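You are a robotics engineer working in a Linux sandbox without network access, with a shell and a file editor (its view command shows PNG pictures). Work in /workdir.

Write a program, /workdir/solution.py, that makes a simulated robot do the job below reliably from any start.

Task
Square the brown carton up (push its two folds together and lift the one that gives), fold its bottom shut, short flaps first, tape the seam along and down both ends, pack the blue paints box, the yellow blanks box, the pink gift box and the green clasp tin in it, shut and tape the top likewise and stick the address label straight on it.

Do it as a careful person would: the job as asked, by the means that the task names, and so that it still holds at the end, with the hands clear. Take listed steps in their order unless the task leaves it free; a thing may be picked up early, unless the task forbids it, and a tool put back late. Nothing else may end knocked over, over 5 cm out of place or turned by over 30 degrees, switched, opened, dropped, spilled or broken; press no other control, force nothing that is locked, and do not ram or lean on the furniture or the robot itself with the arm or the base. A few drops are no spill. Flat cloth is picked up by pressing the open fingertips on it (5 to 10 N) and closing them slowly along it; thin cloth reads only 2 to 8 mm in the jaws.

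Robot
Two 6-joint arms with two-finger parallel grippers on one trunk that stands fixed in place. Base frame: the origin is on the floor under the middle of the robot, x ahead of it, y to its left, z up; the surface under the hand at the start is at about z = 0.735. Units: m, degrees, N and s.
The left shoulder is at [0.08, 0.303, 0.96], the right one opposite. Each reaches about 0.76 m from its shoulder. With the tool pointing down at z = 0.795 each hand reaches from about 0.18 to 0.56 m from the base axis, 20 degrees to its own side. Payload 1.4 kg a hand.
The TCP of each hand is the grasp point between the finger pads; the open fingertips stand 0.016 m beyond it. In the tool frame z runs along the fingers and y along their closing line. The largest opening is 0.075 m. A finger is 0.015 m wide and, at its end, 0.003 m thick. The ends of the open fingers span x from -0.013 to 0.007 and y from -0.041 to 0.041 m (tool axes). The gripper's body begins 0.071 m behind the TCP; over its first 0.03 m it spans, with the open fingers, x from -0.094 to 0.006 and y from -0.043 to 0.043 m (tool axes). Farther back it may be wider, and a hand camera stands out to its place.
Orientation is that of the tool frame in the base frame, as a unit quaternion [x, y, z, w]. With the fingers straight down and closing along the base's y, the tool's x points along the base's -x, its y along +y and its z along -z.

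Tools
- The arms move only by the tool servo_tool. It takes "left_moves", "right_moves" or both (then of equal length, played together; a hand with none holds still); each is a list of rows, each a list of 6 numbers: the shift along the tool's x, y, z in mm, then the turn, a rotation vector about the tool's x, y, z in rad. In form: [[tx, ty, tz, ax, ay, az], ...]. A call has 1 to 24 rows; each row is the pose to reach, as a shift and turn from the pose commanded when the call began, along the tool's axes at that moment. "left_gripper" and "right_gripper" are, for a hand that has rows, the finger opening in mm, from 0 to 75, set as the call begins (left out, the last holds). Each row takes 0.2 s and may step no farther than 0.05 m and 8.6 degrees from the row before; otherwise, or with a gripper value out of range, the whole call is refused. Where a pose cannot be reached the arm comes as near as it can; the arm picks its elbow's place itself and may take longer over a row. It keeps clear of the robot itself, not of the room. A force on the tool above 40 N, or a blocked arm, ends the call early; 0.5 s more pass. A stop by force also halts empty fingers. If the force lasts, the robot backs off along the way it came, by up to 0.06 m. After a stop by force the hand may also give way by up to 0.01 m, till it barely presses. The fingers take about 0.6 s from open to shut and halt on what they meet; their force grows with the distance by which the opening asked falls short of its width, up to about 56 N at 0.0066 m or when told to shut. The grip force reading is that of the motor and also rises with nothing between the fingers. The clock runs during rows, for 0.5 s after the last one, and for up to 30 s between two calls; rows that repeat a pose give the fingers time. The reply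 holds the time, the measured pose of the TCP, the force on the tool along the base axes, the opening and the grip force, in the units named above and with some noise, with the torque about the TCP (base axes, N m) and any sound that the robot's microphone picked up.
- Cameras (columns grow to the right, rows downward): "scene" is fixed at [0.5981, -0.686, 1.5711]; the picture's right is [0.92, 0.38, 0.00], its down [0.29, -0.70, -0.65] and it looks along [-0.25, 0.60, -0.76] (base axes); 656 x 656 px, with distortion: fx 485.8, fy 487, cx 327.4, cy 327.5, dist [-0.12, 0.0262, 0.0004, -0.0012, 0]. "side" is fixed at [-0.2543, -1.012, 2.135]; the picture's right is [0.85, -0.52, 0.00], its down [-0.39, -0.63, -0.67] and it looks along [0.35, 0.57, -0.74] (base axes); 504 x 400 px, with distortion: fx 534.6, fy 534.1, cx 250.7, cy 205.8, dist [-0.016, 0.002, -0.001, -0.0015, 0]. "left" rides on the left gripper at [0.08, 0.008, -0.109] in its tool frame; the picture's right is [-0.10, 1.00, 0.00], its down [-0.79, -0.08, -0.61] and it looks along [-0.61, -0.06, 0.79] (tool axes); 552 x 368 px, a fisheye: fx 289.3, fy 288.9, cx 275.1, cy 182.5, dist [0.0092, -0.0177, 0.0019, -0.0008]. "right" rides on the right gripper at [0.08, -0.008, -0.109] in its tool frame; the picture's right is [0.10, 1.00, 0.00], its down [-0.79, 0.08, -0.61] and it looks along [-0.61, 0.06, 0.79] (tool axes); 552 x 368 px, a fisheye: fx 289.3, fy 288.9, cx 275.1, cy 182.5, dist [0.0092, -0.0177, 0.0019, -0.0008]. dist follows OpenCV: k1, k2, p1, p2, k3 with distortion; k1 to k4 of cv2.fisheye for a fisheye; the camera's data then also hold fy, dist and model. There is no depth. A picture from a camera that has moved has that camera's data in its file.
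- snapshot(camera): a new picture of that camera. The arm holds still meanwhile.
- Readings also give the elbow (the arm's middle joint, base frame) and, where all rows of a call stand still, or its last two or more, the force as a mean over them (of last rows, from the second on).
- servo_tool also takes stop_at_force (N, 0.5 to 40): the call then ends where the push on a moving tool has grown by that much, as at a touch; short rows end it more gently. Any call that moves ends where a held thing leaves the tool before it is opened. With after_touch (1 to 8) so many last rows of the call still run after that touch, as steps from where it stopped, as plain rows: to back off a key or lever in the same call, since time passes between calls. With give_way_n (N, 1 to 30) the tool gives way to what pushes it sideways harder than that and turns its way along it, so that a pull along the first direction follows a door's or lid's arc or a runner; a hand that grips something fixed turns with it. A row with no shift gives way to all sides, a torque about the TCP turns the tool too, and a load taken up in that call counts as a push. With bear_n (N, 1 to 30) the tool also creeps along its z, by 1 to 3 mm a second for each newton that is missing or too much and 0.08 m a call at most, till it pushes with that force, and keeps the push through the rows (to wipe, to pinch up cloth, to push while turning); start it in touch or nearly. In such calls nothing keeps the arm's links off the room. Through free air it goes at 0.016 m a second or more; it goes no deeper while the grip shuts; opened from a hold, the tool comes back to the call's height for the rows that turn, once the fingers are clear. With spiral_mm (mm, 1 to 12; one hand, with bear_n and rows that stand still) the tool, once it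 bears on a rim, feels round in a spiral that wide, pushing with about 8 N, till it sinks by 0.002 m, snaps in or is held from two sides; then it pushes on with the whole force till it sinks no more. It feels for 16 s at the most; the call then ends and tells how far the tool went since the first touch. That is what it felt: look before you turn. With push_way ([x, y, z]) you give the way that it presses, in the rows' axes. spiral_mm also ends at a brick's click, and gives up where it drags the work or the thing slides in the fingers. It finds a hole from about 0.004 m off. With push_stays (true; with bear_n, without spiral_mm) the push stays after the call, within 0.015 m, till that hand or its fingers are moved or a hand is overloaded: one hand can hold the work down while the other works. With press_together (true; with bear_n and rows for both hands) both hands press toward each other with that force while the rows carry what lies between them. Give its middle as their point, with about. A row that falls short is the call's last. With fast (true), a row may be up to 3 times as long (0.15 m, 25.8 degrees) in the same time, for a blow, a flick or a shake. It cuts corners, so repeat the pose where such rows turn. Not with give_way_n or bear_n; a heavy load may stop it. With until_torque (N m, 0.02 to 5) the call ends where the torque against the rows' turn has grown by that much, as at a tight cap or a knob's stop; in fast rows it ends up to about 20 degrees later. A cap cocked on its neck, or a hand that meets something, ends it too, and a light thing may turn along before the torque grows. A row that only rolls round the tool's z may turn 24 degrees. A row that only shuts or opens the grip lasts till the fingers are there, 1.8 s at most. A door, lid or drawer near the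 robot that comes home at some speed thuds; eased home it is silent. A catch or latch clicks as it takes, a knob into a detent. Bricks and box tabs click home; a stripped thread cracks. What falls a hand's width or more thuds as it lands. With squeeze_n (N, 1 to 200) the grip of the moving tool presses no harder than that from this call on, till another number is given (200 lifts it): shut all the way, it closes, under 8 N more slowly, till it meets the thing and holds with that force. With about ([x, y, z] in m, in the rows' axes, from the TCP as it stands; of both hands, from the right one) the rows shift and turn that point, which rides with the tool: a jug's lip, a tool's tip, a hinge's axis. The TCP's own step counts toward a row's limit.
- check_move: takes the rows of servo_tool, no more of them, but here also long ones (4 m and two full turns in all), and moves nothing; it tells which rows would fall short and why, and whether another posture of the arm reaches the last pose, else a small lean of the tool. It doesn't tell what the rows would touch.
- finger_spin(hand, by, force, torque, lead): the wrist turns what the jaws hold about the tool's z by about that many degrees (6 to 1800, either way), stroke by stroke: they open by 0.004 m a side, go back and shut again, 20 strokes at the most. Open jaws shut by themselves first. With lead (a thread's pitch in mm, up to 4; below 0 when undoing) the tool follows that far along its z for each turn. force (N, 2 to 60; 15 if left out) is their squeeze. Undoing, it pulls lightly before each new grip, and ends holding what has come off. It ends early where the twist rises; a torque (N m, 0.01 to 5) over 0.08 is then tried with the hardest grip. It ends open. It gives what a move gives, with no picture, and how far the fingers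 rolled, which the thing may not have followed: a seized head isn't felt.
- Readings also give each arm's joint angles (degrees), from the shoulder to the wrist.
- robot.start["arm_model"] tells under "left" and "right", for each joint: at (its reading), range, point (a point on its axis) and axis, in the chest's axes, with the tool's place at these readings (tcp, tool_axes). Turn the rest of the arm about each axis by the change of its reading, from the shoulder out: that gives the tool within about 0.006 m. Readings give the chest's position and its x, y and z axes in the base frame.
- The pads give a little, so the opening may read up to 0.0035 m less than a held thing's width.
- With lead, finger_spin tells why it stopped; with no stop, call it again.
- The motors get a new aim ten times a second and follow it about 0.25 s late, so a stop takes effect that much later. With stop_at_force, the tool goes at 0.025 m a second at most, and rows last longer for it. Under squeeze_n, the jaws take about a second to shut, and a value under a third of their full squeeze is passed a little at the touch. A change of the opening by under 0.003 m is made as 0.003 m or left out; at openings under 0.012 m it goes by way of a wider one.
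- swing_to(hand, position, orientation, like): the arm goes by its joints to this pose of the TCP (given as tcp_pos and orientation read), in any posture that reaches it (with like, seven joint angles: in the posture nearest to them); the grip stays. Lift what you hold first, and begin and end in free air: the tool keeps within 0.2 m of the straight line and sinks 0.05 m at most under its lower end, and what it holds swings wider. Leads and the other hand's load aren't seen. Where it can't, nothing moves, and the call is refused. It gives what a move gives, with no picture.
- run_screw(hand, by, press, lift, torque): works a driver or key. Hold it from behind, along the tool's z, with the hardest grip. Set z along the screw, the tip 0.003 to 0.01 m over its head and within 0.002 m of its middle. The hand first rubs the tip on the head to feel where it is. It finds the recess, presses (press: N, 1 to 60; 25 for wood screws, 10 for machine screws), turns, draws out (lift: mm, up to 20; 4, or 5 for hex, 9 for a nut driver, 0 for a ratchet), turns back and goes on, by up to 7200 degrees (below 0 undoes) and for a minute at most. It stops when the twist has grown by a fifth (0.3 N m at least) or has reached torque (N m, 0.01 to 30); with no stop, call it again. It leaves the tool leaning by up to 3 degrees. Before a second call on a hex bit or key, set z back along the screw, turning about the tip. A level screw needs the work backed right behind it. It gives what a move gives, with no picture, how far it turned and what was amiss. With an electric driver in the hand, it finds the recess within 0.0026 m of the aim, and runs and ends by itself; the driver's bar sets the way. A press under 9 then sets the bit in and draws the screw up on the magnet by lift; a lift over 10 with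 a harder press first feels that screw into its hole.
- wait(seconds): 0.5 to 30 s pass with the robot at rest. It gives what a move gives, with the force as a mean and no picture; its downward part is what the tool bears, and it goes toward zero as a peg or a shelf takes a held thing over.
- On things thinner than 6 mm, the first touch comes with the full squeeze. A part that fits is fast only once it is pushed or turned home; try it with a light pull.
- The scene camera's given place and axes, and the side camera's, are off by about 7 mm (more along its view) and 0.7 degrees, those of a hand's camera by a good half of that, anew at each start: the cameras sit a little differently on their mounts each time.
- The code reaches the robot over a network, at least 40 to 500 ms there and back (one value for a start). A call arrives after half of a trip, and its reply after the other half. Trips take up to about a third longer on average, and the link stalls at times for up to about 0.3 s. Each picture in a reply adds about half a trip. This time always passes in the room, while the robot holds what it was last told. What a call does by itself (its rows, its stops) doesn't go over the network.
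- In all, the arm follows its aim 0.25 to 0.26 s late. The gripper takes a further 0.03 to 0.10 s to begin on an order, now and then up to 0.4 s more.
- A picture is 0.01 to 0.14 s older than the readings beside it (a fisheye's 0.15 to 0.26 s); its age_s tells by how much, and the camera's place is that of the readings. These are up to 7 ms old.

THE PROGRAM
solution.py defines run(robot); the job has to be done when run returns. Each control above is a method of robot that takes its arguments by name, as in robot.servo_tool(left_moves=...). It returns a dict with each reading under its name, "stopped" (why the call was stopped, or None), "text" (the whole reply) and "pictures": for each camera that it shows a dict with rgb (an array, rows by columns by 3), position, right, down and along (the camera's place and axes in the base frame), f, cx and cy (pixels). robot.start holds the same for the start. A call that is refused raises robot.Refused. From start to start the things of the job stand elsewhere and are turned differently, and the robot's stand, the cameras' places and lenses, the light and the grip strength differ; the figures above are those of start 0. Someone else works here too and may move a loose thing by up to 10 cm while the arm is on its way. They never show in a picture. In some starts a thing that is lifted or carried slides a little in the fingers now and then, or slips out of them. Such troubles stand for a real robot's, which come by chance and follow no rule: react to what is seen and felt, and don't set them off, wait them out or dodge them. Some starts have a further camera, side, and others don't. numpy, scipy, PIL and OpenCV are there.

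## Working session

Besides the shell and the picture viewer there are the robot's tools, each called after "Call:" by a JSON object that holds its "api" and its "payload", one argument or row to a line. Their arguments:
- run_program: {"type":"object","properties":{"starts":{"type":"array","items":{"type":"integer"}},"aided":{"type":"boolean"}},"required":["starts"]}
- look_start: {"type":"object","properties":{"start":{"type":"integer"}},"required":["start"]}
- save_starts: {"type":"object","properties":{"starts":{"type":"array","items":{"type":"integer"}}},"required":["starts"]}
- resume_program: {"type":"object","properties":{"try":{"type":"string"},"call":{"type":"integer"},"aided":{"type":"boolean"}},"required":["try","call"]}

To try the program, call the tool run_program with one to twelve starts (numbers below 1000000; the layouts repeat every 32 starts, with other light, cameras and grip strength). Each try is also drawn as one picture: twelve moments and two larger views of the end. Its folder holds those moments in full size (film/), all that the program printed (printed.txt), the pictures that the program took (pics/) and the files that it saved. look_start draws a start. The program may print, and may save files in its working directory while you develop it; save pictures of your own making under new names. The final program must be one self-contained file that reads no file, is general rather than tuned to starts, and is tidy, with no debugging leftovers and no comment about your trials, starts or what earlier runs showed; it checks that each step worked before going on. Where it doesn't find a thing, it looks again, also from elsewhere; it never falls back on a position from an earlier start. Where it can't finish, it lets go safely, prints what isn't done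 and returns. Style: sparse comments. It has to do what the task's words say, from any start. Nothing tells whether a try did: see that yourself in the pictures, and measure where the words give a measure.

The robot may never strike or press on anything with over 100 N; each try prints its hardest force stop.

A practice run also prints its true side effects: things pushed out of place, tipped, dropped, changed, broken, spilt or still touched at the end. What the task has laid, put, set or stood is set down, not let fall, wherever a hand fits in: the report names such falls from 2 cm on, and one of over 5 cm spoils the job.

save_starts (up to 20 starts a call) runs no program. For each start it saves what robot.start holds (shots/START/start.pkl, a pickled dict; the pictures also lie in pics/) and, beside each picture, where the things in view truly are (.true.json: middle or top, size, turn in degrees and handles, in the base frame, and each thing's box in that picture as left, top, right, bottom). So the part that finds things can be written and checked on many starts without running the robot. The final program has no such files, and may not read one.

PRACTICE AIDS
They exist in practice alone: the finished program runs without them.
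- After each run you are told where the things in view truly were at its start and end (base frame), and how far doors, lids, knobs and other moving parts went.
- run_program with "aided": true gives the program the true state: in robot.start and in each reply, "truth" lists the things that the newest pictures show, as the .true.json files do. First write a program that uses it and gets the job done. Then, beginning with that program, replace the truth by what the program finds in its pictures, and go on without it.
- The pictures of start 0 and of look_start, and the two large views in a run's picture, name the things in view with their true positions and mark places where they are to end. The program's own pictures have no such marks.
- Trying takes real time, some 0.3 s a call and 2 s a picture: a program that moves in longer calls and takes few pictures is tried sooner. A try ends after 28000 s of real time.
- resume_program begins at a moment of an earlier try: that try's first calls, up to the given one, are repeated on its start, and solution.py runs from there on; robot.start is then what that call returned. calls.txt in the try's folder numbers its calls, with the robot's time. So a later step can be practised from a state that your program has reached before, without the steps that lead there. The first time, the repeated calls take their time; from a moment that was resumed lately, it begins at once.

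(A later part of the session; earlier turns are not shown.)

```bash
cd /workdir; cat runs/060_start58/log.txt; cat runs/060_start58/trace.txt | cut -c1-200
```

```text
160 a lag [1. 1. 0.] [ 2.  0. -1.] F [ 0.2 -1.1  4.1] P [-0.   0.4 -3.7] 0.0078
161 0.25 lag [ 1. -1.  1.] [ 2.  4. -2.] F [ 4.1 -6.3  6. ] P [-0.   2.7 -4.8] 0.0078
162 0.5 lag [ 1. -2.  1.] [ 1.  4. -2.] F [ 2.7 -4.1  0.8] P [-0.1  4.1 -4.5] 0.0081
163 0.75 lag [1. 1. 2.] [-3. -9. -0.] F [ 4.1 -5.1  0.7] P [-0.2  4.2 -3.1] 0.0078
164 1 lag [ 1. -3.  1.] [-3. -6. -0.] F [ 5.3 -7.8 -0.1] P [-0.1  6.8 -4.3] 0.0075
169 b lag [1. 2. 1.] [ 3.  2. -1.] F [0.4 0.  4.5] P [-0.2  0.2 -3.4] 0.0078
170 1 lag [ 1. -0.  2.] [-2. -3. -2.] F [ 5.4 -7.4  0.8] P [-0.2  5.5 -2.7] 0.0075
175 c lag [2. 3. 2.] [ 3. -0. -1.] F [-4.3  0.6  3.7] P [-0.4 -0.4 -1.4] 0.0078
  [176] servo_tool stopped in row 3 (left hand): the force on the tool passed its limit at 40 N (the readings are from after the stop); the commanded pose is now the measured one []
176 STOP lag [0. 0. 0.] [0. 0. 0.] F [-0.2  0.  -0.1] P [-0.1 -0.2  0. ] 0.0081
181 d lag [ 1. -2.  1.] [ 1.  5. -0.] F [ 0.9 -0.2  3.5] P [ 0.1  1.1 -1.7] 0.0078
  [182] servo_tool stopped in row 3 (right hand): the force on the tool passed its limit at 40 N (the readings are from after the stop); the commanded pose is now the measured one []
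182 STOP lag [0. 0. 0.] [0. 0. 0.] F [-1.8  0.5  0.3] P [-0.1 -0.1 -0.2] 0.0081
187 e lag [-3. -3.  0.] [-5.  4. -1.] F [-3.3  1.6  6. ] P [ 0.5  0.9 -2. ] 0.0078
188 1 lag [ 1. -4.  1.] [-5. -5. -0.] F [ 5.  -7.2  0.6] P [ 0.2  6.2 -2.8] 0.0078
real time 46
158 158 _run_code/travel l 13 ok q [  1.  50.  89.  42. -38.   1.] dq [-0.   0.5  0.2  0.9  1.   0.3] push [0. 0. 0.] P [ 1.  -0.2  1. ] F [-4.9 -2.2  1.1] w 0.0
158 158 _run_code/travel r 13 ok q [-3. 49. 90. 44. 38. -5.] dq [ 0.2  0.7  0.1  0.6 -0.7  0.1] push [0. 0. 0.] P [ 0.6 -0.4  1.3] F [-5.4  2.2  1.1] w 0.0081
159 159 _run_code/move l 4 ok q [  1.  55.  89.  37. -38.   1.] dq [-0.   0.1 -0.3  0.4 -0.   0.3] push [0. 0. 0.] P [ 0.1 -0.2 -0.4] F [-0.7 -1.1  1.8] w 0.0
159 159 _run_code/move r 4 ok q [-3. 54. 91. 39. 38. -5.] dq [ 0.   0.5 -0.9  0.9  0.5 -0. ] push [0. 0. 0.] P [ 0.1  0.2 -1.6] F [-0.7  0.2  2.6] w 0.0081
160 160 bear/move l 2 ok q [  1.  55.  89.  37. -38.   1.] dq [-0.   0.2 -0.1 -0.5 -0.   0.3] push [-0. -0. -2.] P [-0.4  0.1 -1.6] F [ 0.5 -0.8  3. ] w 0.0
160 160 bear/move r 2 ok q [-3. 54. 91. 39. 38. -5.] dq [-0.1  0.6 -0.8  0.7  0.7 -0.1] push [-0. -0. -2.] P [-0.   0.4 -3.7] F [ 0.2 -1.1  4.1] w 0.0078
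161 161 _run_code/move l 1 ok q [  1.  55.  90.  37. -38.   0.] dq [ 0.6  0.3 -0.2 -0.3 -0.1  0.2] push [ 0.  -1.2 -2. ] P [-0.4 -2.9 -3.2] F [3.3 6.8 5. ] w 0.0
161 161 _run_code/move r 1 ok q [-3. 54. 91. 38. 38. -4.] dq [-0.4  0.6 -0.9  1.   0.8 -0.2] push [-0.   1.2 -2. ] P [-0.   2.7 -4.8] F [ 4.1 -6.3  6. ] w 0.0078
162 162 _run_code/move l 1 ok q [  0.  54.  90.  36. -38.  -0.] dq [ 0.7  0.3  0.1 -0.4 -0.2 -0.4] push [ 0.  -2.5 -2. ] P [-0.3 -4.3 -3.2] F [4.7 3.5 0.9] w 0.0
162 162 _run_code/move r 1 ok q [-2. 54. 91. 38. 38. -3.] dq [-0.6  0.3 -0.4  0.4  0.8  0.1] push [-0.   2.5 -2. ] P [-0.1  4.1 -4.5] F [ 2.7 -4.1  0.8] w 0.0081
163 163 _run_code/move l 1 ok q [ -0.  54.  90.  36. -38.  -1.] dq [-1.   0.4 -0.  -0.2 -1.  -0.1] push [ 0.  -3.7 -2. ] P [ 0.1 -0.5 -0. ] F [0.3 2.1 0. ] w 0.0
163 163 _run_code/move r 1 ok q [-2. 53. 91. 37. 38. -3.] dq [-0.3 -0.   0.1 -0.3  1.   0.1] push [-0.   3.7 -2. ] P [-0.2  4.2 -3.1] F [ 4.1 -5.1  0.7] w 0.0078
164 164 _run_code/move l 1 ok q [ -1.  54.  90.  35. -38.  -2.] dq [-0.5  0.5 -0.2  0.3 -1.1  0.2] push [ 0. -5. -2.] P [ 0.2 -3.5 -1.5] F [ 3.2  6.5 -0.7] w 0.0
164 164 _run_code/move r 1 ok q [-1. 53. 92. 37. 38. -2.] dq [-0.7  0.1 -0.1  0.1  1.  -0.4] push [-0.  5. -2.] P [-0.1  6.8 -4.3] F [ 5.3 -7.8 -0.1] w 0.0075
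165 165 _run_code/move l 1 ok q [  1.  55.  89.  37. -38.   1.] dq [ 0.3  0.1  0.4  0.2 -1.  -0.1] push [0. 0. 0.] P [ 0.1 -0.6 -1.3] F [-5.3 -0.8  1.1] w 0.0
165 165 _run_code/move r 1 ok q [-3. 54. 91. 39. 38. -5.] dq [-0.  -0.1  0.7 -1.   1.3  0.6] push [0. 0. 0.] P [-0.4 -0.6 -0.1] F [-5.3  2.7  3.2] w 0.0078
166 166 _run_code/move l 2 ok q [  1.  50.  89.  42. -38.   1.] dq [ 0.5 -1.4 -0.2 -0.2 -1.   0.5] push [0. 0. 0.] P [-0.6 -1.5 -2.8] F [ 0.3 -0.7 -1. ] w 0.0
166 166 _run_code/move r 2 ok q [-3. 49. 90. 44. 38. -5.] dq [-0.2 -0.5  0.2 -1.1  1.3 -0.3] push [0. 0. 0.] P [-0.9  0.2 -1.3] F [-1.4  0.5 -1.3] w 0.0081
167 167 _run_code/travel l 1 ok q [  1.  50.  89.  42. -38.   1.] dq [ 0.6 -1.4 -0.3  0.6 -1.   0.5] push [0. 0. 0.] P [-0.1 -2.1 -3.5] F [-1.  -0.8 -0.9] w 0.0
167 167 _run_code/travel r 1 ok q [-3. 49. 90. 44. 38. -5.] dq [-0.2 -0.5  0.2 -0.4  1.3 -0.3] push [0. 0. 0.] P [-0.4  0.4 -1.6] F [-0.7  0.2 -1.8] w 0.0081
168 168 _run_code/move l 4 ok q [  1.  55.  89.  37. -38.   1.] dq [ 0.4 -0.  -0.4  0.2 -0.9  0.5] push [0. 0. 0.] P [-0.3 -1.2 -2.2] F [1.2 0.2 0.8] w 0.0
168 168 _run_code/move r 4 ok q [-3. 54. 91. 39. 38. -5.] dq [-0.3  0.3 -0.2 -0.1  1.4 -0.3] push [0. 0. 0.] P [-0.3  0.5 -1.8] F [0.8 0.4 2.4] w 0.0078
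169 169 bear/move l 2 ok q [  1.  55.  89.  37. -38.   1.] dq [ 0.5  0.5 -0.4 -0.4 -0.7  0.5] push [-0. -0. -2.] P [-0.7 -1.3 -3.6] F [-0.3  0.3  1.5] w 0.0
169 169 bear/move r 2 ok q [-3. 54. 91. 39. 38. -5.] dq [-0.2  0.4 -0.2 -0.1  1.3 -0.3] push [-0. -0. -2.] P [-0.2  0.2 -3.4] F [0.4 0.  4.5] w 0.0078
170 170 _run_code/move l 3 ok q [ -1.  54.  90.  35. -38.  -2.] dq [-0.1  0.6  0.  -0.1 -1.1  0.5] push [ 0. -5. -2.] P [ 0.  -4.5 -1.8] F [4.4 7.6 1.5] w 0.0
170 170 _run_code/move r 3 ok q [-1. 53. 92. 37. 38. -2.] dq [-0.4 -0.2  0.4 -0.6  1.1 -0.5] push [-0.  5. -2.] P [-0.2  5.5 -2.7] F [ 5.4 -7.4  0.8] w 0.0075
171 171 _run_code/move l 1 ok q [  1.  55.  89.  37. -38.   1.] dq [-0.1  0.2  0.8 -1.  -0.9 -0.5] push [0. 0. 0.] P [-0.3  1.1  0.8] F [-3.  -0.8  1.6] w 0.0
171 171 _run_code/move r 1 ok q [-3. 54. 91. 39. 38. -5.] dq [ 0.3 -0.   0.4 -0.9  1.1  0.6] push [0. 0. 0.] P [-0.5 -1.4  0.6] F [-3.4  1.   1.8] w 0.0081
172 172 _run_code/move l 2 ok q [  1.  50.  89.  42. -38.   1.] dq [-0.  -0.6 -0.7 -0.8 -0.9 -0. ] push [0. 0. 0.] P [-1.1  0.2 -1.4] F [-0.4 -0.6 -1.3] w 0.0
172 172 _run_code/move r 2 ok q [-3. 49. 90. 44. 38. -5.] dq [ 0.1 -0.6 -0.1 -0.8  1.1  0. ] push [0. 0. 0.] P [-0.8 -0.5 -0.9] F [-0.2  0.3 -1.2] w 0.0081
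173 173 _run_code/travel l 1 ok q [  1.  50.  89.  42. -38.   1.] dq [-0.  -0.6 -0.7 -0.  -0.9 -0. ] push [0. 0. 0.] P [-0.6 -0.  -1.7] F [-0.2  0.1 -2.3] w 0.0
173 173 _run_code/travel r 1 ok q [-3. 49. 90. 44. 38. -5.] dq [ 0.1 -0.6 -0.1 -0.2  1.1  0. ] push [0. 0. 0.] P [-0.4 -0.3 -1.2] F [ 0.  -0.1 -1.8] w 0.0081
174 174 _run_code/move l 4 ok q [  1.  55.  89.  37. -38.   1.] dq [ 0.1  0.5 -0.9  0.4 -0.9  0.1] push [0. 0. 0.] P [-0.4 -0.4 -1.9] F [-0.2 -0.3  1.3] w 0.0
174 174 _run_code/move r 4 ok q [-3. 54. 91. 39. 38. -5.] dq [ 0.   0.2 -0.2 -0.4  1.1  0.1] push [0. 0. 0.] P [-0.4 -0.4 -0.8] F [-0.4  0.5  1.2] w 0.0081
175 175 bear/move l 2 ok q [  1.  55.  89.  37. -38.   1.] dq [ 0.1  0.6 -0.7 -0.2 -0.4  0.4] push [-0. -0. -2.] P [-0.6 -0.3 -2.8] F [1.1 0.8 3. ] w 0.0
175 175 bear/move r 2 ok q [-3. 54. 91. 39. 38. -5.] dq [ 0.   0.2 -0.2 -0.3  1.2 -0. ] push [-0.  -0.  -0.5] P [-0.4 -0.4 -1.4] F [-4.3  0.6  3.7] w 0.0078
177 177 _run_code/move l 1 ok q [  1.  55.  89.  37. -38.   1.] dq [ 0.2 -0.  -0.3  0.   0.1  0.2] push [0. 0. 0.] P [-0.2 -0.7 -0.8] F [-3.7 -1.5  0.6] w 0.0
177 177 _run_code/move r 1 ok q [-3. 54. 91. 39. 38. -5.] dq [-0.  -0.1 -0.5 -0.3  0.5  0.3] push [0. 0. 0.] P [-0.6  0.1 -1.1] F [-4.4  0.1  1.8] w 0.0081
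178 178 _run_code/move l 2 ok q [  1.  50.  89.  42. -38.   1.] dq [ 0.3 -0.5 -0.3 -0.3  0.6  0.7] push [0. 0. 0.] P [-0.4 -1.1 -0.5] F [ 0.7 -0.2 -1.3] w 0.0
178 178 _run_code/move r 2 ok q [-3. 49. 90. 44. 38. -5.] dq [-0.2  0.  -0.9 -0.3  0.1 -0.7] push [0. 0. 0.] P [-0.7  0.9 -1.6] F [ 0.5  0.9 -1.2] w 0.0081
179 179 _run_code/travel l 1 ok q [  1.  50.  89.  42. -38.   1.] dq [ 0.3 -0.5 -0.4  0.4  0.6  0.7] push [0. 0. 0.] P [ 0.1 -1.3 -0.9] F [-0.5 -0.4 -2.7] w 0.0
179 179 _run_code/travel r 1 ok q [-3. 49. 90. 44. 38. -5.] dq [-0.3  0.  -1.   0.4  0.1 -0.7] push [0. 0. 0.] P [-0.3  1.4 -2.3] F [-0.2  1.  -2.3] w 0.0081
180 180 _run_code/move l 4 ok q [  1.  55.  89.  37. -38.   1.] dq [ 0.4  0.2 -0.8  0.9  0.7  0.8] push [0. 0. 0.] P [ 0.1 -1.8 -1.6] F [1.2 0.6 5.6] w 0.0
180 180 _run_code/move r 4 ok q [-3. 54. 91. 39. 38. -5.] dq [-0.3  0.3 -0.7  0.7  0.1 -0.7] push [0. 0. 0.] P [ 0.1  1.1 -1.7] F [-0.2  0.2  3.8] w 0.0078
181 181 bear/move l 2 ok q [  1.  55.  89.  37. -38.   1.] dq [ 0.4  0.2 -0.7  0.9  0.7  0.8] push [-0. -0. -2.] P [ 0.1 -1.8 -3.4] F [-0.2  0.4  7.5] w 0.0
181 181 bear/move r 2 ok q [-3. 54. 91. 39. 38. -5.] dq [-0.3  0.3 -0.7  0.7  0.1 -0.7] push [0. 0. 0.] P [ 0.1  1.1 -1.7] F [ 0.9 -0.2  3.5] w 0.0078
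183 183 _run_code/move l 1 ok q [  1.  55.  89.  37. -38.   1.] dq [ 0.5 -0.1  0.1  0.2  0.6  0.2] push [0. 0. 0.] P [ 0.2 -1.6 -0.7] F [ 1.2  0.3 -0.2] w 0.0
183 183 _run_code/move r 1 ok q [-3. 54. 91. 39. 38. -5.] dq [-0.   0.  -0.  -0.5  0.7  0.7] push [0. 0. 0.] P [-0.5 -0.2 -0.6] F [4.5 0.9 0.1] w 0.0078
184 184 _run_code/move l 2 ok q [  1.  50.  89.  42. -38.   1.] dq [ 0.7 -0.3  0.8 -0.4 -0.3  1. ] push [0. 0. 0.] P [-0.  -1.8 -0.9] F [-0.1 -0.7 -1.1] w 0.0
184 184 _run_code/move r 2 ok q [-3. 49. 90. 44. 38. -5.] dq [-0.3 -1.   0.5 -1.  -0.1 -0.4] push [0. 0. 0.] P [-0.6  0.8 -0.4] F [-1.2  1.2 -2. ] w 0.0081
185 185 _run_code/travel l 1 ok q [  1.  50.  89.  42. -38.   1.] dq [ 0.8 -0.3  0.8  0.1 -0.3  1.1] push [0. 0. 0.] P [ 0.3 -2.2 -1.4] F [-0.1 -1.6 -1. ] w 0.0
185 185 _run_code/travel r 1 ok q [-3. 49. 90. 44. 38. -5.] dq [-0.3 -1.   0.5 -0.4 -0.1 -0.5] push [0. 0. 0.] P [-0.2  1.  -0.7] F [-1.2  0.5 -1.7] w 0.0081
186 186 _run_code/move l 4 ok q [  1.  55.  89.  37. -38.   1.] dq [ 0.9  0.2  0.3  1.  -0.5  1.1] push [0. 0. 0.] P [ 0.6 -2.9 -2.5] F [-1.3  0.5  2.9] w 0.0
186 186 _run_code/move r 4 ok q [-3. 54. 91. 39. 38. -5.] dq [-0.4 -0.5  0.8  0.  -0.1 -0.5] push [0. 0. 0.] P [ 0.4  0.9 -0.2] F [-1.4  1.5  3.4] w 0.0078
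187 187 bear/move l 2 ok q [  1.  55.  89.  37. -38.   1.] dq [ 0.8  0.3  0.3  0.9 -0.5  1.1] push [-0. -0. -2.] P [ 0.5 -2.5 -4. ] F [-1.7  0.8  5.9] w 0.0
187 187 bear/move r 2 ok q [-3. 54. 91. 39. 38. -5.] dq [-0.4 -0.4  0.8  0.  -0.2 -0.6] push [-0. -0. -2.] P [ 0.5  0.9 -2. ] F [-3.3  1.6  6. ] w 0.0078
188 188 _run_code/move l 3 ok q [ -1.  54.  90.  35. -38.  -2.] dq [-0.4  0.5  0.   0.7 -1.4  0.9] push [ 0. -5. -2.] P [ 0.6 -3.9 -1.8] F [ 3.2  6.4 -0.8] w 0.0
188 188 _run_code/move r 3 ok q [-1. 53. 92. 37. 38. -2.] dq [-0.3 -0.3 -0.1  0.4 -0.4 -1. ] push [-0.  5. -2.] P [ 0.2  6.2 -2.8] F [ 5.  -7.2  0.6] w 0.0078
189 189 _run_code/move l 1 ok q [  1.  55.  89.  37. -38.   1.] dq [ 0.2  0.4 -0.1  0.2 -1.2 -0.2] push [0. 0. 0.] P [-0.2 -0.3 -1.6] F [-4.4 -0.7  2.1] w 0.0
189 189 _run_code/move r 1 ok q [-3. 54. 91. 39. 38. -5.] dq [-0.1 -0.1  0.2 -0.1  0.   0.2] push [0. 0. 0.] P [ 0.   0.3 -0.2] F [-4.7  2.4  3.3] w 0.0078
190 190 _run_code/move l 2 ok q [  1.  50.  89.  42. -38.   1.] dq [ 0.5 -0.5 -0.4  0.1 -1.2  0.4] push [0. 0. 0.] P [-0.5 -1.4 -2.8] F [-0.1 -1.1 -0.7] w 0.0
190 190 _run_code/move r 2 ok q [-3. 49. 90. 44. 38. -5.] dq [-0.2 -0.5 -0.3 -0.7  0.  -0.5] push [0. 0. 0.] P [-0.7  0.7 -1. ] F [-0.9 -0.6 -1.7] w 0.0081
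```

```bash
cd /workdir; cat dev/eyes.py; cat dev/see.py
```

```text
from things import *
import itertools
from scipy.optimize import least_squares
from harness import say, traceback, keep  #dbg

CAMERA_SPREAD = vec(7, 7, 12, 0.7, 0.7, 0.7)
TRUNK = np.array([(x, y, 0.92, 0.075) for x in (-0.04, 0.05) for y in np.linspace(-0.36, 0.36, 13)]
                 + [(0, 0, z, 0.05) for z in np.arange(1, 1.7, 0.05)])
# For each thing: the tint, height and size of the patch to look for, and by how many degrees it can be turned unnoticed.
SIGNS = {tint: (tint, size[2] / 2, 0.018, 0 if size[0] == size[1] else 180) for tint, size in GOODS.items()}
SIGNS.update(flat=('card', 0.01, 0.08, 360), gun=('red', 0.054, 0.025, 360), label=('white', LABEL_HIGH, 0.025, 360))
WORDS = {'flat': 'carton', 'gun': 'tape gun', 'label': 'address label', 'blue': 'blue paints box', 'yellow': 'yellow blanks box',
         'pink': 'pink gift box', 'green': 'green clasp tin'}


def loose(x):
    return frame((x[0], x[1], TABLE + x[3]), rz(x[2]) @ rx(x[4]) @ ry(x[5]))


def loose_numbers(T):
    yaw, a, b = Rot.from_matrix(T[:3, :3]).as_euler('ZXY', degrees=True)
    return vec(T[0, 3], T[1, 3], yaw, T[2, 3] - TABLE, a, b)


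def from_above(pics, tint, points):
    """The mean match of a tint at each of these points, and whether any picture shows it."""
    flat = points.reshape(-1, 3)
    shown = np.array([pic.shows(flat) for pic in pics])
    match = sum(sample(pic.tint(tint), pic.pixel(flat)) * s for pic, s in zip(pics, shown)) / shown.sum(0).clip(1)
    return match.reshape(points.shape[:2]), shown.any(0).reshape(points.shape[:2])


class Eyes(Rig):
    """The rig with its cameras, and where they last saw each thing as x, y and yaw."""

    def __init__(self, robot):
        super().__init__(robot)
        pictures = robot.start['pictures']
        self.scene, self.askew = View(pictures['scene']).T, np.zeros(6)
        self.mounts = {arm: inv(arm.read) @ View(pictures[arm.name]).T for arm in self.arms}
        self.casts, self.seen = {}, {}
        self.near, self.right, self.left = 0.2, -0.7, 0.7

    def bulk(self, arm, q):
        joints = forward(arm.side, q)[1]
        return np.vstack([arm.shape()(q), np.c_[np.linspace(joints[0], joints[2], 8), np.full(8, 0.04)]]) + (0, 0, 0, 0.012)

    def look(self, name):
        data = self.call('snapshot', camera=name)['pictures'][name]
        own = next((arm for arm in self.arms if arm.name == name), None)
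        blind = [self.bulk(arm, arm.link(arm.motor, arm.way)) for arm in self.arms if arm is not own] + [TRUNK]
        if own:
            blind.append(placed(own.pose, np.vstack([hand_balls(own.width)[:30], own.cargo])) + (0, 0, 0, 0.002))
            T = own.pose @ self.mounts[own] @ twist(own.error[19:] * MM_DEG)
        else:
            T = self.scene @ twist(self.askew * MM_DEG)
        pic = Picture(data, T, np.vstack(blind), self.casts.get(name))
        self.casts[name] = pic.cast
        self.robot.saw(name, pic)  #dbg
        return pic

    def stand_aside(self, points, arms):
        """Draw these arms back to where they hide least of the points from the fixed cameras."""
        goals = {}
        for arm in arms:
            def cost(q):
                balls = self.bulk(arm, q)
                hidden = behind(self.scene[:3, 3], points, balls).mean()
                return hidden + 3e-4 * abs(q[0] - arm.aim[0]) + 10 * (self.space.ruler()(balls[:-8]) < 0.01)

            q = min((vec(arm.side * h, -12, 101, 78, 0, 0) for h in (0, 30, 60, 90, 110)), key=cost)
            if np.abs(q - arm.aim).max() > 5:
                goals[arm] = arm.stand(arm.error) @ forward(arm.side, q)[0]
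        if goals:
            self.travel(goals)

    def roomy(self, arm, width=None, without=()):
        """A test of whether a pose is in reach by so many degrees and free by so many metres."""
        ruler, balls, other = self.space.ruler(without, TABLE - 1), arm.shape(width), self.other(arm).balls()

        def test(T, room, gap):
            if arm.room(T) < room:
                return False
            spheres = balls(arm.angles(T))
            return min(ruler(spheres), arm_gap(spheres, other)) > gap and (spheres[:, 2] - spheres[:, 3]).min() > TABLE
        return test

    def find(self, name, pics):
        """Search all the table for a thing."""
        tint, high, size, period = SIGNS[name]
        points = grid(np.arange(self.near, self.near + 0.6, 0.01), np.arange(self.right, self.left, 0.01), TABLE + high)

        def blurred(tint, by):
            return cv2.GaussianBlur(from_above(pics, tint, points)[0], (0, 0), by * size / 0.01)

        score = blurred(tint, 1) * blurred('dark', 2) if name == 'label' else blurred(tint, 1) - blurred(tint, 2)
        peaks = np.nonzero((score == cv2.dilate(score, np.ones((7, 7)))) & (score > 0.3 * score.max()) & (score > 0.01))
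        fits = []
        for p in points[peaks][np.argsort(-score[peaks])[:3]]:
            for first in (0, 180)[:1 + (period > 180)]:
                x = seek(pics, SHAPES[name], vec(p[0], p[1], first), 0.025 + size / 2, range(-90, 90, 12) if period else (0,))
                fits += [self.refit(name, pics, x + (0, 0, flip), 0.012) for flip in (0, 180)[:1 + (name == 'flat')]]
        return max(fits, key=lambda fit: fit.count * fit.support, default=None)

    def refit(self, name, pics, x, shift):
        turns = SIGNS[name][3] > 0
        x = seek(pics, SHAPES[name], x, shift, (-8, -4, 0, 4, 8) if turns else (0,))
        return Fit(pics, SHAPES[name], x, (0.02, 0.02, 10 * turns))

    def viewpoints(self, arm, target, count):
        """Poses as unlike each other as may be from which a hand's camera sees the target."""
        chance, roomy, poses = np.random.default_rng(1), self.roomy(arm), []
        for _ in range(1500):
            R = rz(chance.uniform(-130, 130)) @ ry(chance.uniform(-60, 15)) @ rx(chance.uniform(-35, 35)) @ DOWN
            eye = target - R @ unit((-0.4, 0, 0.92)) * chance.uniform(0.24, 0.34)
            T = frame(eye - R @ self.mounts[arm][:3, 3], R)
            if eye[2] - target[2] > 0.19 and roomy(T, 8, 0.025):
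                poses.append(T)
        angles = np.array([arm.angles(T) for T in poses]) * (1, 1, 1, 1, 1, 0.5)
        chosen = [int(np.argmin(np.abs(angles - angles.mean(0)).sum(1)))] if poses else []
        while 0 < len(chosen) < min(count, len(poses)):
            chosen.append(int(cdist(angles, angles[chosen]).min(1).argmax()))
        return [poses[i] for i in chosen]

    def sighting(self, name, arm=None):
        """Where a camera makes the flat carton appear, with the whitening for that."""
        pic, shape = self.look(name), SHAPES['flat'].posed(loose)
        x = seek([pic], shape, np.r_[self.seen['flat'], 0, 0, 0], 0.06, range(-9, 10, 3))
        fit = Fit([pic], shape, x, (0.03, 0.03, 5, 0.02, 4, 4), (14, 9, 6, 4, 3, 2.5) if arm else (6, 4, 3, 2.5))
        say('  sighting', name, fit.x, round(fit.support, 2), fit.count)  #dbg
        if fit.support < 0.55 or fit.count < 50:
            return []
        floor = vec(1e-3, 1e-3, 0.25, 1e-3, 0.3, 0.3) * (1 if arm else 0.5)
        white = np.linalg.inv(np.linalg.cholesky(np.linalg.inv(fit.sureness + 1e-6 * np.eye(6)) + np.diag(floor ** 2)))
        return [(name, pic.T, (arm.motor, arm.way) if arm else None, fit.x, white)]

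    def adjust(self, sightings):
        """Settle the errors of arms and cameras so that all sightings agree on the flat carton."""
        arms = {arm.name: arm for arm in self.arms}
        means, spreads = np.r_[ERROR_MEAN, ERROR_MEAN, np.zeros(6)], np.r_[ERROR_SPREAD, ERROR_SPREAD, CAMERA_SPREAD]

        def errors(z):
            return dict(zip(('left', 'right', 'scene'), np.split(means + z[3:] * spreads, [len(ERROR_MEAN), 2 * len(ERROR_MEAN)])))

        def misses(z):
            e, carton, out = errors(z), planar(z[:3]), [z[3:]]
            for name, assumed, joints, x, white in sightings:
                if joints:
                    T = arms[name].hand(*joints, e[name]) @ self.mounts[arms[name]] @ twist(e[name][19:] * MM_DEG)
                else:
                    T = self.scene @ twist(e[name] * MM_DEG)
                d = loose_numbers(assumed @ inv(T) @ carton) - x
                d = white @ np.r_[d[:2], wrap(d[2]), d[3:]]
                out.append(d / (1 + d @ d / 30) ** 0.25)
            return np.concatenate(out)

        z = least_squares(misses, np.r_[self.seen['flat'], np.zeros(len(spreads))], x_scale='jac', max_nfev=12).x
        say('  adjusted', z[:3], 'misses', np.linalg.norm(misses(z)[len(spreads):].reshape(-1, 6), axis=1).round(1), 'prior', (z[3:] ** 2).sum().round())  #dbg
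        self.seen['flat'], self.space['flat'] = z[:3], bulk_of('flat', z[:3])
        self.L.error, self.R.error, self.askew = errors(z).values()
        for arm in self.arms:
            arm.aim = arm.link(arm.motor, arm.way)

    def measure_table(self, pic):
        """Find the table's edges, and fence off the wall at its left end."""
        xs, ys = np.arange(0.1, 0.95, 0.005), np.arange(-0.8, 0.8, 0.005)
        points = grid(xs, ys, TABLE)
        table, shown = from_above([pic], 'table', points)

        def extent(values, axis):
            bare = (table.sum(axis) > 0.3 * shown.sum(axis)) & (shown.sum(axis) > 12)
            return values[cv2.morphologyEx(bare.astype(np.uint8), cv2.MORPH_OPEN, np.ones((5, 1))).ravel() > 0][[0, -1]]

        self.near, (self.right, self.left) = extent(xs, 1)[0], extent(ys, 0)
        self.space['wall'] = [(frame((0.5, self.left + 0.1, 1)), (1, 0.1, 1))]

    def fence_board(self, pic):
        """Fence off the board at the back of the table, whose foot lies just before its lowest row of drawings."""
        points = grid(np.arange(self.near + 0.3, 0.95, 0.005), np.arange(-0.4, 0.4, 0.005), TABLE)
        prints = points[from_above([pic], 'card', points)[0] > 0.3]
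        known, rays = stacked([box for name, x in self.seen.items() for box in bulk_of(name, x)]), pic.T[:3, 3] - prints
        for high in (0, 0.03, 0.06):
            free = box_gaps(prints + rays * high / rays[:, 2:], *known) > 0.018
            prints, rays = prints[free], rays[free]
        prints = prints[(cdist(prints, prints) < 0.012).sum(1) > 9]
        board, half = frame((self.near + 0.42, 0, TABLE)), 0.4
        if len(prints) > 60:
            first = prints[np.argsort(prints[:, 0])[:len(prints) // 2]].mean(0)
            R = max((rz(a) for a in range(-16, 17, 2)), key=lambda R: ((prints - first) @ R)[:, 0].min())
            depth, across, _ = (prints @ R).T
            row = across[depth < depth.min() + 0.04]
            board, half = frame(R @ (depth.min() - 0.025, (row.min() + row.max()) / 2, TABLE), R), max(0.23, 0.42 - np.ptp(row) / 2 - 0.03)
        self.space['board'] = [(board @ frame(R=ry(15)) @ frame((0.1, 0, 0.15)), (0.1, half, 0.17))]

    def note_down(self, name, fit, least=0.6, shown=0.55):
        """Keep what was seen of a thing if enough of its outline bears it out."""
        if fit is None or fit.support < least or fit.count < 25 or fit.shown < shown:
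            say('  not', name, fit and (fit.x, round(fit.support, 2), fit.count, round(fit.shown, 2)))  #dbg
            return False
        self.seen[name], self.space[name] = vec(*fit.x[:2], wrap(fit.x[2])), bulk_of(name, fit.x)
        self.robot.judge(name, fit)  #dbg
        return True

    def peer(self, arm, target):
        """A picture from the hand's camera, taken from as nearly above the target as the arm can get."""
        roomy, best = self.roomy(arm), (-np.inf, None)
        facing = heading(target - (0.06, 0.3 * arm.side, 0))
        for yaw, pitch, off, far in itertools.product((0, -30, 30), (-15, 0, 15, 30), (15, 28, 42), (0.27, 0.34)):
            R = down(facing + yaw, pitch)
            T = frame(target - R @ (ry(-off)[:, 2] * far + self.mounts[arm][:3, 3]), R)
            if roomy(T, 5, 0.03):
                best = max(best, (-abs(pitch + off) - abs(yaw) / 4 - 100 * far + min(off, 28), T), key=lambda b: b[0])
        if best[1] is None:
            return None
        self.travel({arm: best[1]})
        self.settle(arm, tolerance=1)
        return self.look(arm.name)

    def search(self, name, pic=None):
        """Find a thing with the scene camera, else with the hands' from one place after another."""
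        fit = self.find(name, [pic or self.look('scene')])
        if self.note_down(name, fit, 0.72 if name in GOODS else 0.55):
            return
        hints = [fit.x[:2]] if fit and fit.count > 5 else []
        hints += [self.seen[name][:2]] if name in self.seen else []
        for x, y in hints + [(self.near + x, y) for y in (0.35, 0.1, -0.15, -0.4) for x in (0.1, 0.3)]:
            arm = self.L if y > 0 else self.R
            pic = None if arm.held or arm.push.any() else self.peer(arm, vec(x, y, TABLE))
            if pic and self.note_down(name, self.find(name, [pic])):
                return
            if pic:
                self.stand_aside(vec(x, y, TABLE)[None], [arm])
                if self.note_down(name, self.find(name, [self.look('scene')]), 0.72 if name in GOODS else 0.55):
                    return
        raise Failure(f'the {WORDS[name]} cannot be found')

    def get_bearings(self):
        """Learn the errors of arms and cameras from views of the flat carton, then find everything."""
        self.space['unknown'] = [(frame((0.6, 0, TABLE)), (0.42, 1, 0.095)), (frame((0.75, 0, 1)), (0.13, 0.4, 0.1))]
        self.space['wall'] = [(frame((0.5, 0.6, 1)), (1, 0.1, 1))]
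        table = grid(np.linspace(0.25, 0.7, 10), np.linspace(-0.5, 0.5, 21), TABLE).reshape(-1, 3)
        self.stand_aside(table, self.arms)
        self.search('flat')
        sightings = self.sighting('scene')
        for arm in self.arms:
            for T in self.viewpoints(arm, vec(*self.seen['flat'][:2], TABLE), 9):
                self.travel({arm: T})
                self.settle(arm, tolerance=1)
                sightings += self.sighting(arm.name, arm)
            self.stand_aside(table, [arm])
        before = self.seen['flat']
        self.search('flat')
        if np.abs((self.seen['flat'] - before) / (0.005, 0.005, 1.5)).max() > 1:
            raise Failure('the carton was moved')
        if any(sum(s[0] == name for s in sightings) < least for name, least in (('scene', 1), ('left', 3), ('right', 3))):
            raise Failure('the cameras do not see the carton')
        self.adjust(sightings)
        pic = self.look('scene')
        self.measure_table(pic)
        for name in ('label', 'gun', *GOODS):
            self.search(name, pic)
        self.fence_board(pic)
        del self.space['unknown']
from rig import *

# Hue, its tolerance and the saturations at which a tint begins to count and counts fully, against the table's grey.
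TINTS = {'card': (58, 13, 0.18, 0.31), 'tape': (62, 12, 0.48, 0.66), 'roll': (58, 16, 0.07, 0.2), 'red': (11, 13, 0.12, 0.3), 'pink': (-14, 13, 0.08, 0.2),
         'yellow': (81, 9, 0.2, 0.4), 'green': (140, 15, 0.23, 0.36), 'blue': (212, 25, 0.06, 0.14)}


def ramp(x, low, high):
    return np.clip((x - low) / (high - low), 0, 1)


def units(v):
    return v / (np.linalg.norm(v, axis=-1, keepdims=True) + 1e-12)


def grid(xs, ys, z=0.0):
    return np.stack(np.broadcast_arrays(np.asarray(xs)[:, None], np.asarray(ys)[None], z), -1).astype(float)


def sample(image, uv):
    places = np.asarray(uv, np.float32).reshape(-1, 2)
    padded = np.resize(places, (len(places) // 1000 + 1, 1000, 2))
    values = cv2.remap(image, padded, None, cv2.INTER_LINEAR, borderMode=cv2.BORDER_REPLICATE)
    return values.reshape(-1, *image.shape[2:])[:len(places)].reshape(uv.shape[:-1] + image.shape[2:])


def behind(eye, P, balls):
    """Which of the points these spheres hide from the eye."""
    centres, hidden = balls[:, :3] - eye, [np.zeros(0, bool)]
    for first in range(0, len(P), 4000):
        rays = P[first:first + 4000] - eye
        along = units(rays) @ centres.T
        reached = np.clip(along, 0, np.linalg.norm(rays, axis=1, keepdims=True))
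        hidden.append(((centres ** 2).sum(1) + reached * (reached - 2 * along) < balls[:, 3] ** 2).any(1))
    return np.concatenate(hidden)


class Picture(View):
    """A view with its colours told against the table's, and the spheres of the robot that may hide things in it."""

    def __init__(self, data, T, blind, cast=None):
        super().__init__(data)
        self.T, self.blind, self.maps = T, blind, {}
        smooth = cv2.GaussianBlur(self.rgb.astype(np.float32), (0, 0), 0.7) + 4
        chroma, grey = -np.diff(np.log(smooth), axis=2), smooth.mean(2)
        table = grid(np.linspace(0.3, 0.75, 40), np.linspace(-0.55, 0.5, 80), TABLE).reshape(-1, 3)
        uv = self.pixel(table[self.shows(table)])
        tints, greys = sample(chroma, uv), sample(grey, uv)
        self.cast = vec(0.03, 0.03) if cast is None else cast
        for radius in (0.16, 0.08, 0.05, 0.035, 0.035) if cast is None else (0.035,):
            plain = (np.abs(tints - self.cast).max(1) < radius) & (greys > 70)
            if cast is None and plain.any():
                self.cast = np.median(tints[plain], 0)
        self.grey = grey / (np.median(greys[plain]) if plain.sum() > 20 else 160)
        self.chroma = chroma - self.cast.astype(np.float32)
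        self.colour = np.dstack([grey, -2 * np.diff(smooth, axis=2)])

    def tint(self, name):
        if name not in self.maps:
            a, b = self.chroma[..., 0], self.chroma[..., 1]
            strength = np.hypot(a, b)
            if name in TINTS:
                hue, off, low, high = TINTS[name]
                match = ramp(np.abs(wrap(np.degrees(np.arctan2(b, a)) - hue)), off + 4, off - 4) * ramp(strength, low, high)
                match *= ramp(self.grey, 0.15, 0.3)
            else:
                low, high = {'white': (0.7, 1.35), 'dark': (0.7, 0.5), 'table': (0.4, 0.6)}[name]
                match = ramp(self.grey, low, high) * ramp(strength, *{'table': (0.1, 0.05)}.get(name, (0.35, 0.2)))
            self.maps[name] = match.astype(np.float32)
        return self.maps[name]

    def shows(self, P):
        eye, uv = self.T[:3, 3], self.pixel(P)
        framed = (units(P - eye) @ self.T[:3, 2] > 0.3) & (uv > 3).all(1) & (uv < (self.w - 4, self.h - 4)).all(1)
        return framed & ~behind(eye, P, self.blind)


def polygon(corners, size=16):
    return np.array(list(corners) + [corners[-1]] * (size - len(corners)), float)


def prism(tint, rim, low, high):
    rim = np.asarray(rim, float)
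    sides = [[(*a, low), (*b, low), (*b, high), (*a, high)] for a, b in zip(rim, np.roll(rim, -1, 0))]
    return [(tint, face) for face in sides + [[(*p, z) for p in rim] for z in (low, high)]]


def oblong(x0, x1, y0, y1):
    return [(x0, y0), (x1, y0), (x1, y1), (x0, y1)]


def circle(x, y, r):
    return [(x + 1.013 * r * np.cos(a), y + 1.013 * r * np.sin(a)) for a in np.arange(16) * np.pi / 8]


def planar(x, z=TABLE):
    return frame((x[0], x[1], z), rz(x[2]))


class Shape:
    """Convex faces with their tints; corners(x) places them by parameters that begin with x, y and yaw."""

    def __init__(self, faces, corners=None):
        size = max(len(face) for _, face in faces)
        self.tints = np.array([tint for tint, _ in faces])
        self.faces = np.array([polygon(face, size) for _, face in faces])
        self.corners = corners or (lambda x: at(planar(x), self.faces))

    def posed(self, pose):
        return Shape(list(zip(self.tints, self.faces)), lambda x: at(pose(x), self.faces))


class Outline:
    """Points on those edges of a shape that a picture should show."""

    def __init__(self, pic, shape, x, gap=4):
        self.pic, faces, eye = pic, shape.corners(x), pic.T[:3, 3]
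        edges = np.roll(faces, -1, 1) - faces
        middles, normals = faces.mean(1), units(np.cross(edges[:, 0], edges[:, 1]))
        inward = np.cross(normals[:, None], edges)
        pitch = np.linalg.norm(middles.mean(0) - eye) / pic.f[0]
        lengths = np.linalg.norm(edges, axis=2)
        counts = np.ceil(lengths / max(gap * pitch, lengths.sum() / 900)).astype(int).ravel()
        index = np.repeat(np.arange(counts.size), counts)
        share = ((np.arange(len(index)) - (np.cumsum(counts) - counts)[index] + 0.5) / counts[index])[:, None]
        f, k = np.divmod(index, faces.shape[1])
        P = faces[f, k] + share * edges[f, k]
        out = units(np.cross(edges[f, k], P - eye))
        out *= np.sign((out * (P - middles[f])).sum(1, keepdims=True)) * np.linalg.norm(P - eye, axis=1, keepdims=True) / pic.f[0]

        def first(Q):
            depth = ((middles - eye) * normals).sum(1) / ((Q - eye) @ normals.T + 1e-12)
            hits = eye + depth.T[..., None] * (Q - eye)
            within = (hits @ inward.transpose(0, 2, 1) - (faces * inward).sum(2)[:, None] > -1e-12).all(2).T
            depth = np.where(within & (depth > 0), depth, np.inf)
            return np.where(depth.min(1) < np.inf, depth.argmin(1), -1), depth.min(1)

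        (inner, _), (outer, depth) = first(P - 1.5 * out), first(P + 1.5 * out)
        alike = (outer >= 0) & (shape.tints[outer] == shape.tints[f])
        bent = np.abs((normals[outer] * normals[f]).sum(1)) < 0.8
        keep = (inner == f) & (depth > 0.985) & (~alike | bent)
        self.whole = (keep & ~alike).sum()
        keep &= pic.shows(P) & pic.shows(P + 3 * out)
        self.f, self.k, self.share, self.alike = f[keep], k[keep], share[keep], alike[keep]
        self.tints, self.P = shape.tints[self.f], P[keep]
        self.uv = pic.pixel(self.P)
        along = pic.pixel(self.P + 1e-3 * units(edges[f, k][keep])) - self.uv
        self.normal = units(along[:, ::-1] * (1, -1))
        self.normal *= np.sign(((pic.pixel(self.P + out[keep]) - self.uv) * self.normal).sum(1, keepdims=True))

    def pixels(self, faces):
        a, b = faces[self.f, self.k], faces[self.f, (self.k + 1) % faces.shape[1]]
        return self.pic.pixel(a + self.share * (b - a))

    def evidence(self, uv):
        found = np.zeros(uv.shape[:-1], np.float32)
        for tint in set(self.tints):
            found[self.tints == tint] = sample(self.pic.tint(tint), uv[self.tints == tint])
        return found

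    def measure(self, reach):
        """How many pixels outside each point the picture's edge lies, and whether one was found."""
        steps = np.arange(-reach - 2.5, reach + 2.6, 0.5)
        line = self.uv[:, None] + self.normal[:, None] * steps[:, None]
        colour, tint = sample(self.pic.colour, line), self.evidence(line)
        before, after = colour[:, 2:-8] + colour[:, 4:-6], colour[:, 6:-4] + colour[:, 8:-2]
        step = np.linalg.norm(before - after, axis=2)
        contrast = step / np.maximum(before[..., 0], after[..., 0]).clip(120)
        gate = tint[:, :-10] * np.where(self.alike[:, None], tint[:, 10:], 1 - 0.75 * tint[:, 10:])
        peak = (step > np.roll(step, 1, 1)) & (step >= np.roll(step, -1, 1))
        peak[:, [0, -1]] = False
        steps = steps[5:-5]
        score = peak * gate * np.minimum(contrast, 0.25) * (1 - 0.4 * (steps / reach) ** 2)
        i, best = np.arange(len(line)), score.argmax(1).clip(1, len(steps) - 2)
        a, b, c = (step[i, best + d] for d in (-1, 0, 1))
        offset = steps[best] + np.clip(0.25 * (a - c) / np.minimum(a - 2 * b + c, -1e-6), -0.25, 0.25)
        return offset, (score[i, best] > 0.045) & (~self.alike | (reach < 4))


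def seek(pics, shape, x, shift, turns):
    """The best of all shifts and these turns of a shape, by its tint inside its outline and the lack of it outside."""
    moves = grid(*[np.linspace(-shift, shift, 1 + 2 * min(9, int(shift / 0.004 + 1)))] * 2).reshape(-1, 3)
    best = (-np.inf, x)
    for yaw in turns:
        trial, score = np.r_[x[:2], x[2] + yaw, x[3:]], np.zeros(len(moves))
        for pic in pics:
            edge = Outline(pic, shape, trial)
            if len(edge.P):
                spacing = max(1.0, shift / 18 * pic.f[0] / np.linalg.norm(edge.P.mean(0) - pic.T[:3, 3]))
                uv = pic.pixel(edge.P[:, None] + moves)
                for d in (1.3 * spacing, 3 * spacing + 1):
                    across = d * edge.normal[:, None]
                    score += (edge.evidence(uv - across) - edge.evidence(uv + across))[~edge.alike].sum(0)
        best = max(best, (score.max(), np.r_[trial[:2] + moves[score.argmax(), :2], trial[2:]]), key=lambda b: b[0])
    return best[1]


class Fit:
    """A shape's parameters drawn onto the edges in pictures; support is the share of its outline that they bear out."""

    def __init__(self, pics, shape, x, spread, reaches=(6, 4, 3, 2.5), prior=None):
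        x, spread = np.array(x, float), np.array(spread, float)
        prior, free = x.copy() if prior is None else prior, np.nonzero(spread)[0]
        for reach in reaches:
            nudged = [shape.corners(x + 1e-3 * spread[i] * (np.arange(len(x)) == i)) for i in free]
            parts, whole = [], 1
            for pic in pics:
                edge = Outline(pic, shape, x)
                slopes = np.array([((edge.pixels(c) - edge.uv) * edge.normal).sum(1) * 1e3 for c in nudged]).T
                parts.append((slopes, *edge.measure(reach), ~edge.alike))
                whole += edge.whole
            slopes, offset, found, rim = (np.concatenate(p) for p in zip(*parts))
            step, lag = np.zeros(len(free)), (prior - x)[free] / spread[free]
            for scale in np.geomspace(reach, max(0.6, reach / 5), 8):
                weight = 0.5 * found / (1 + ((offset - slopes @ step) / scale) ** 2)
                self.sureness = slopes.T * weight @ slopes
                step = np.linalg.solve(self.sureness + np.eye(len(free)), slopes.T * weight @ offset + lag)
            x[free] += step * spread[free]
        self.x, self.sureness = x, self.sureness / np.outer(spread[free], spread[free])
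        self.count = int((found & rim & (np.abs(offset - slopes @ step) < 1.5)).sum())
        self.support, self.shown = self.count / max(rim.sum(), 12), rim.sum() / whole
```

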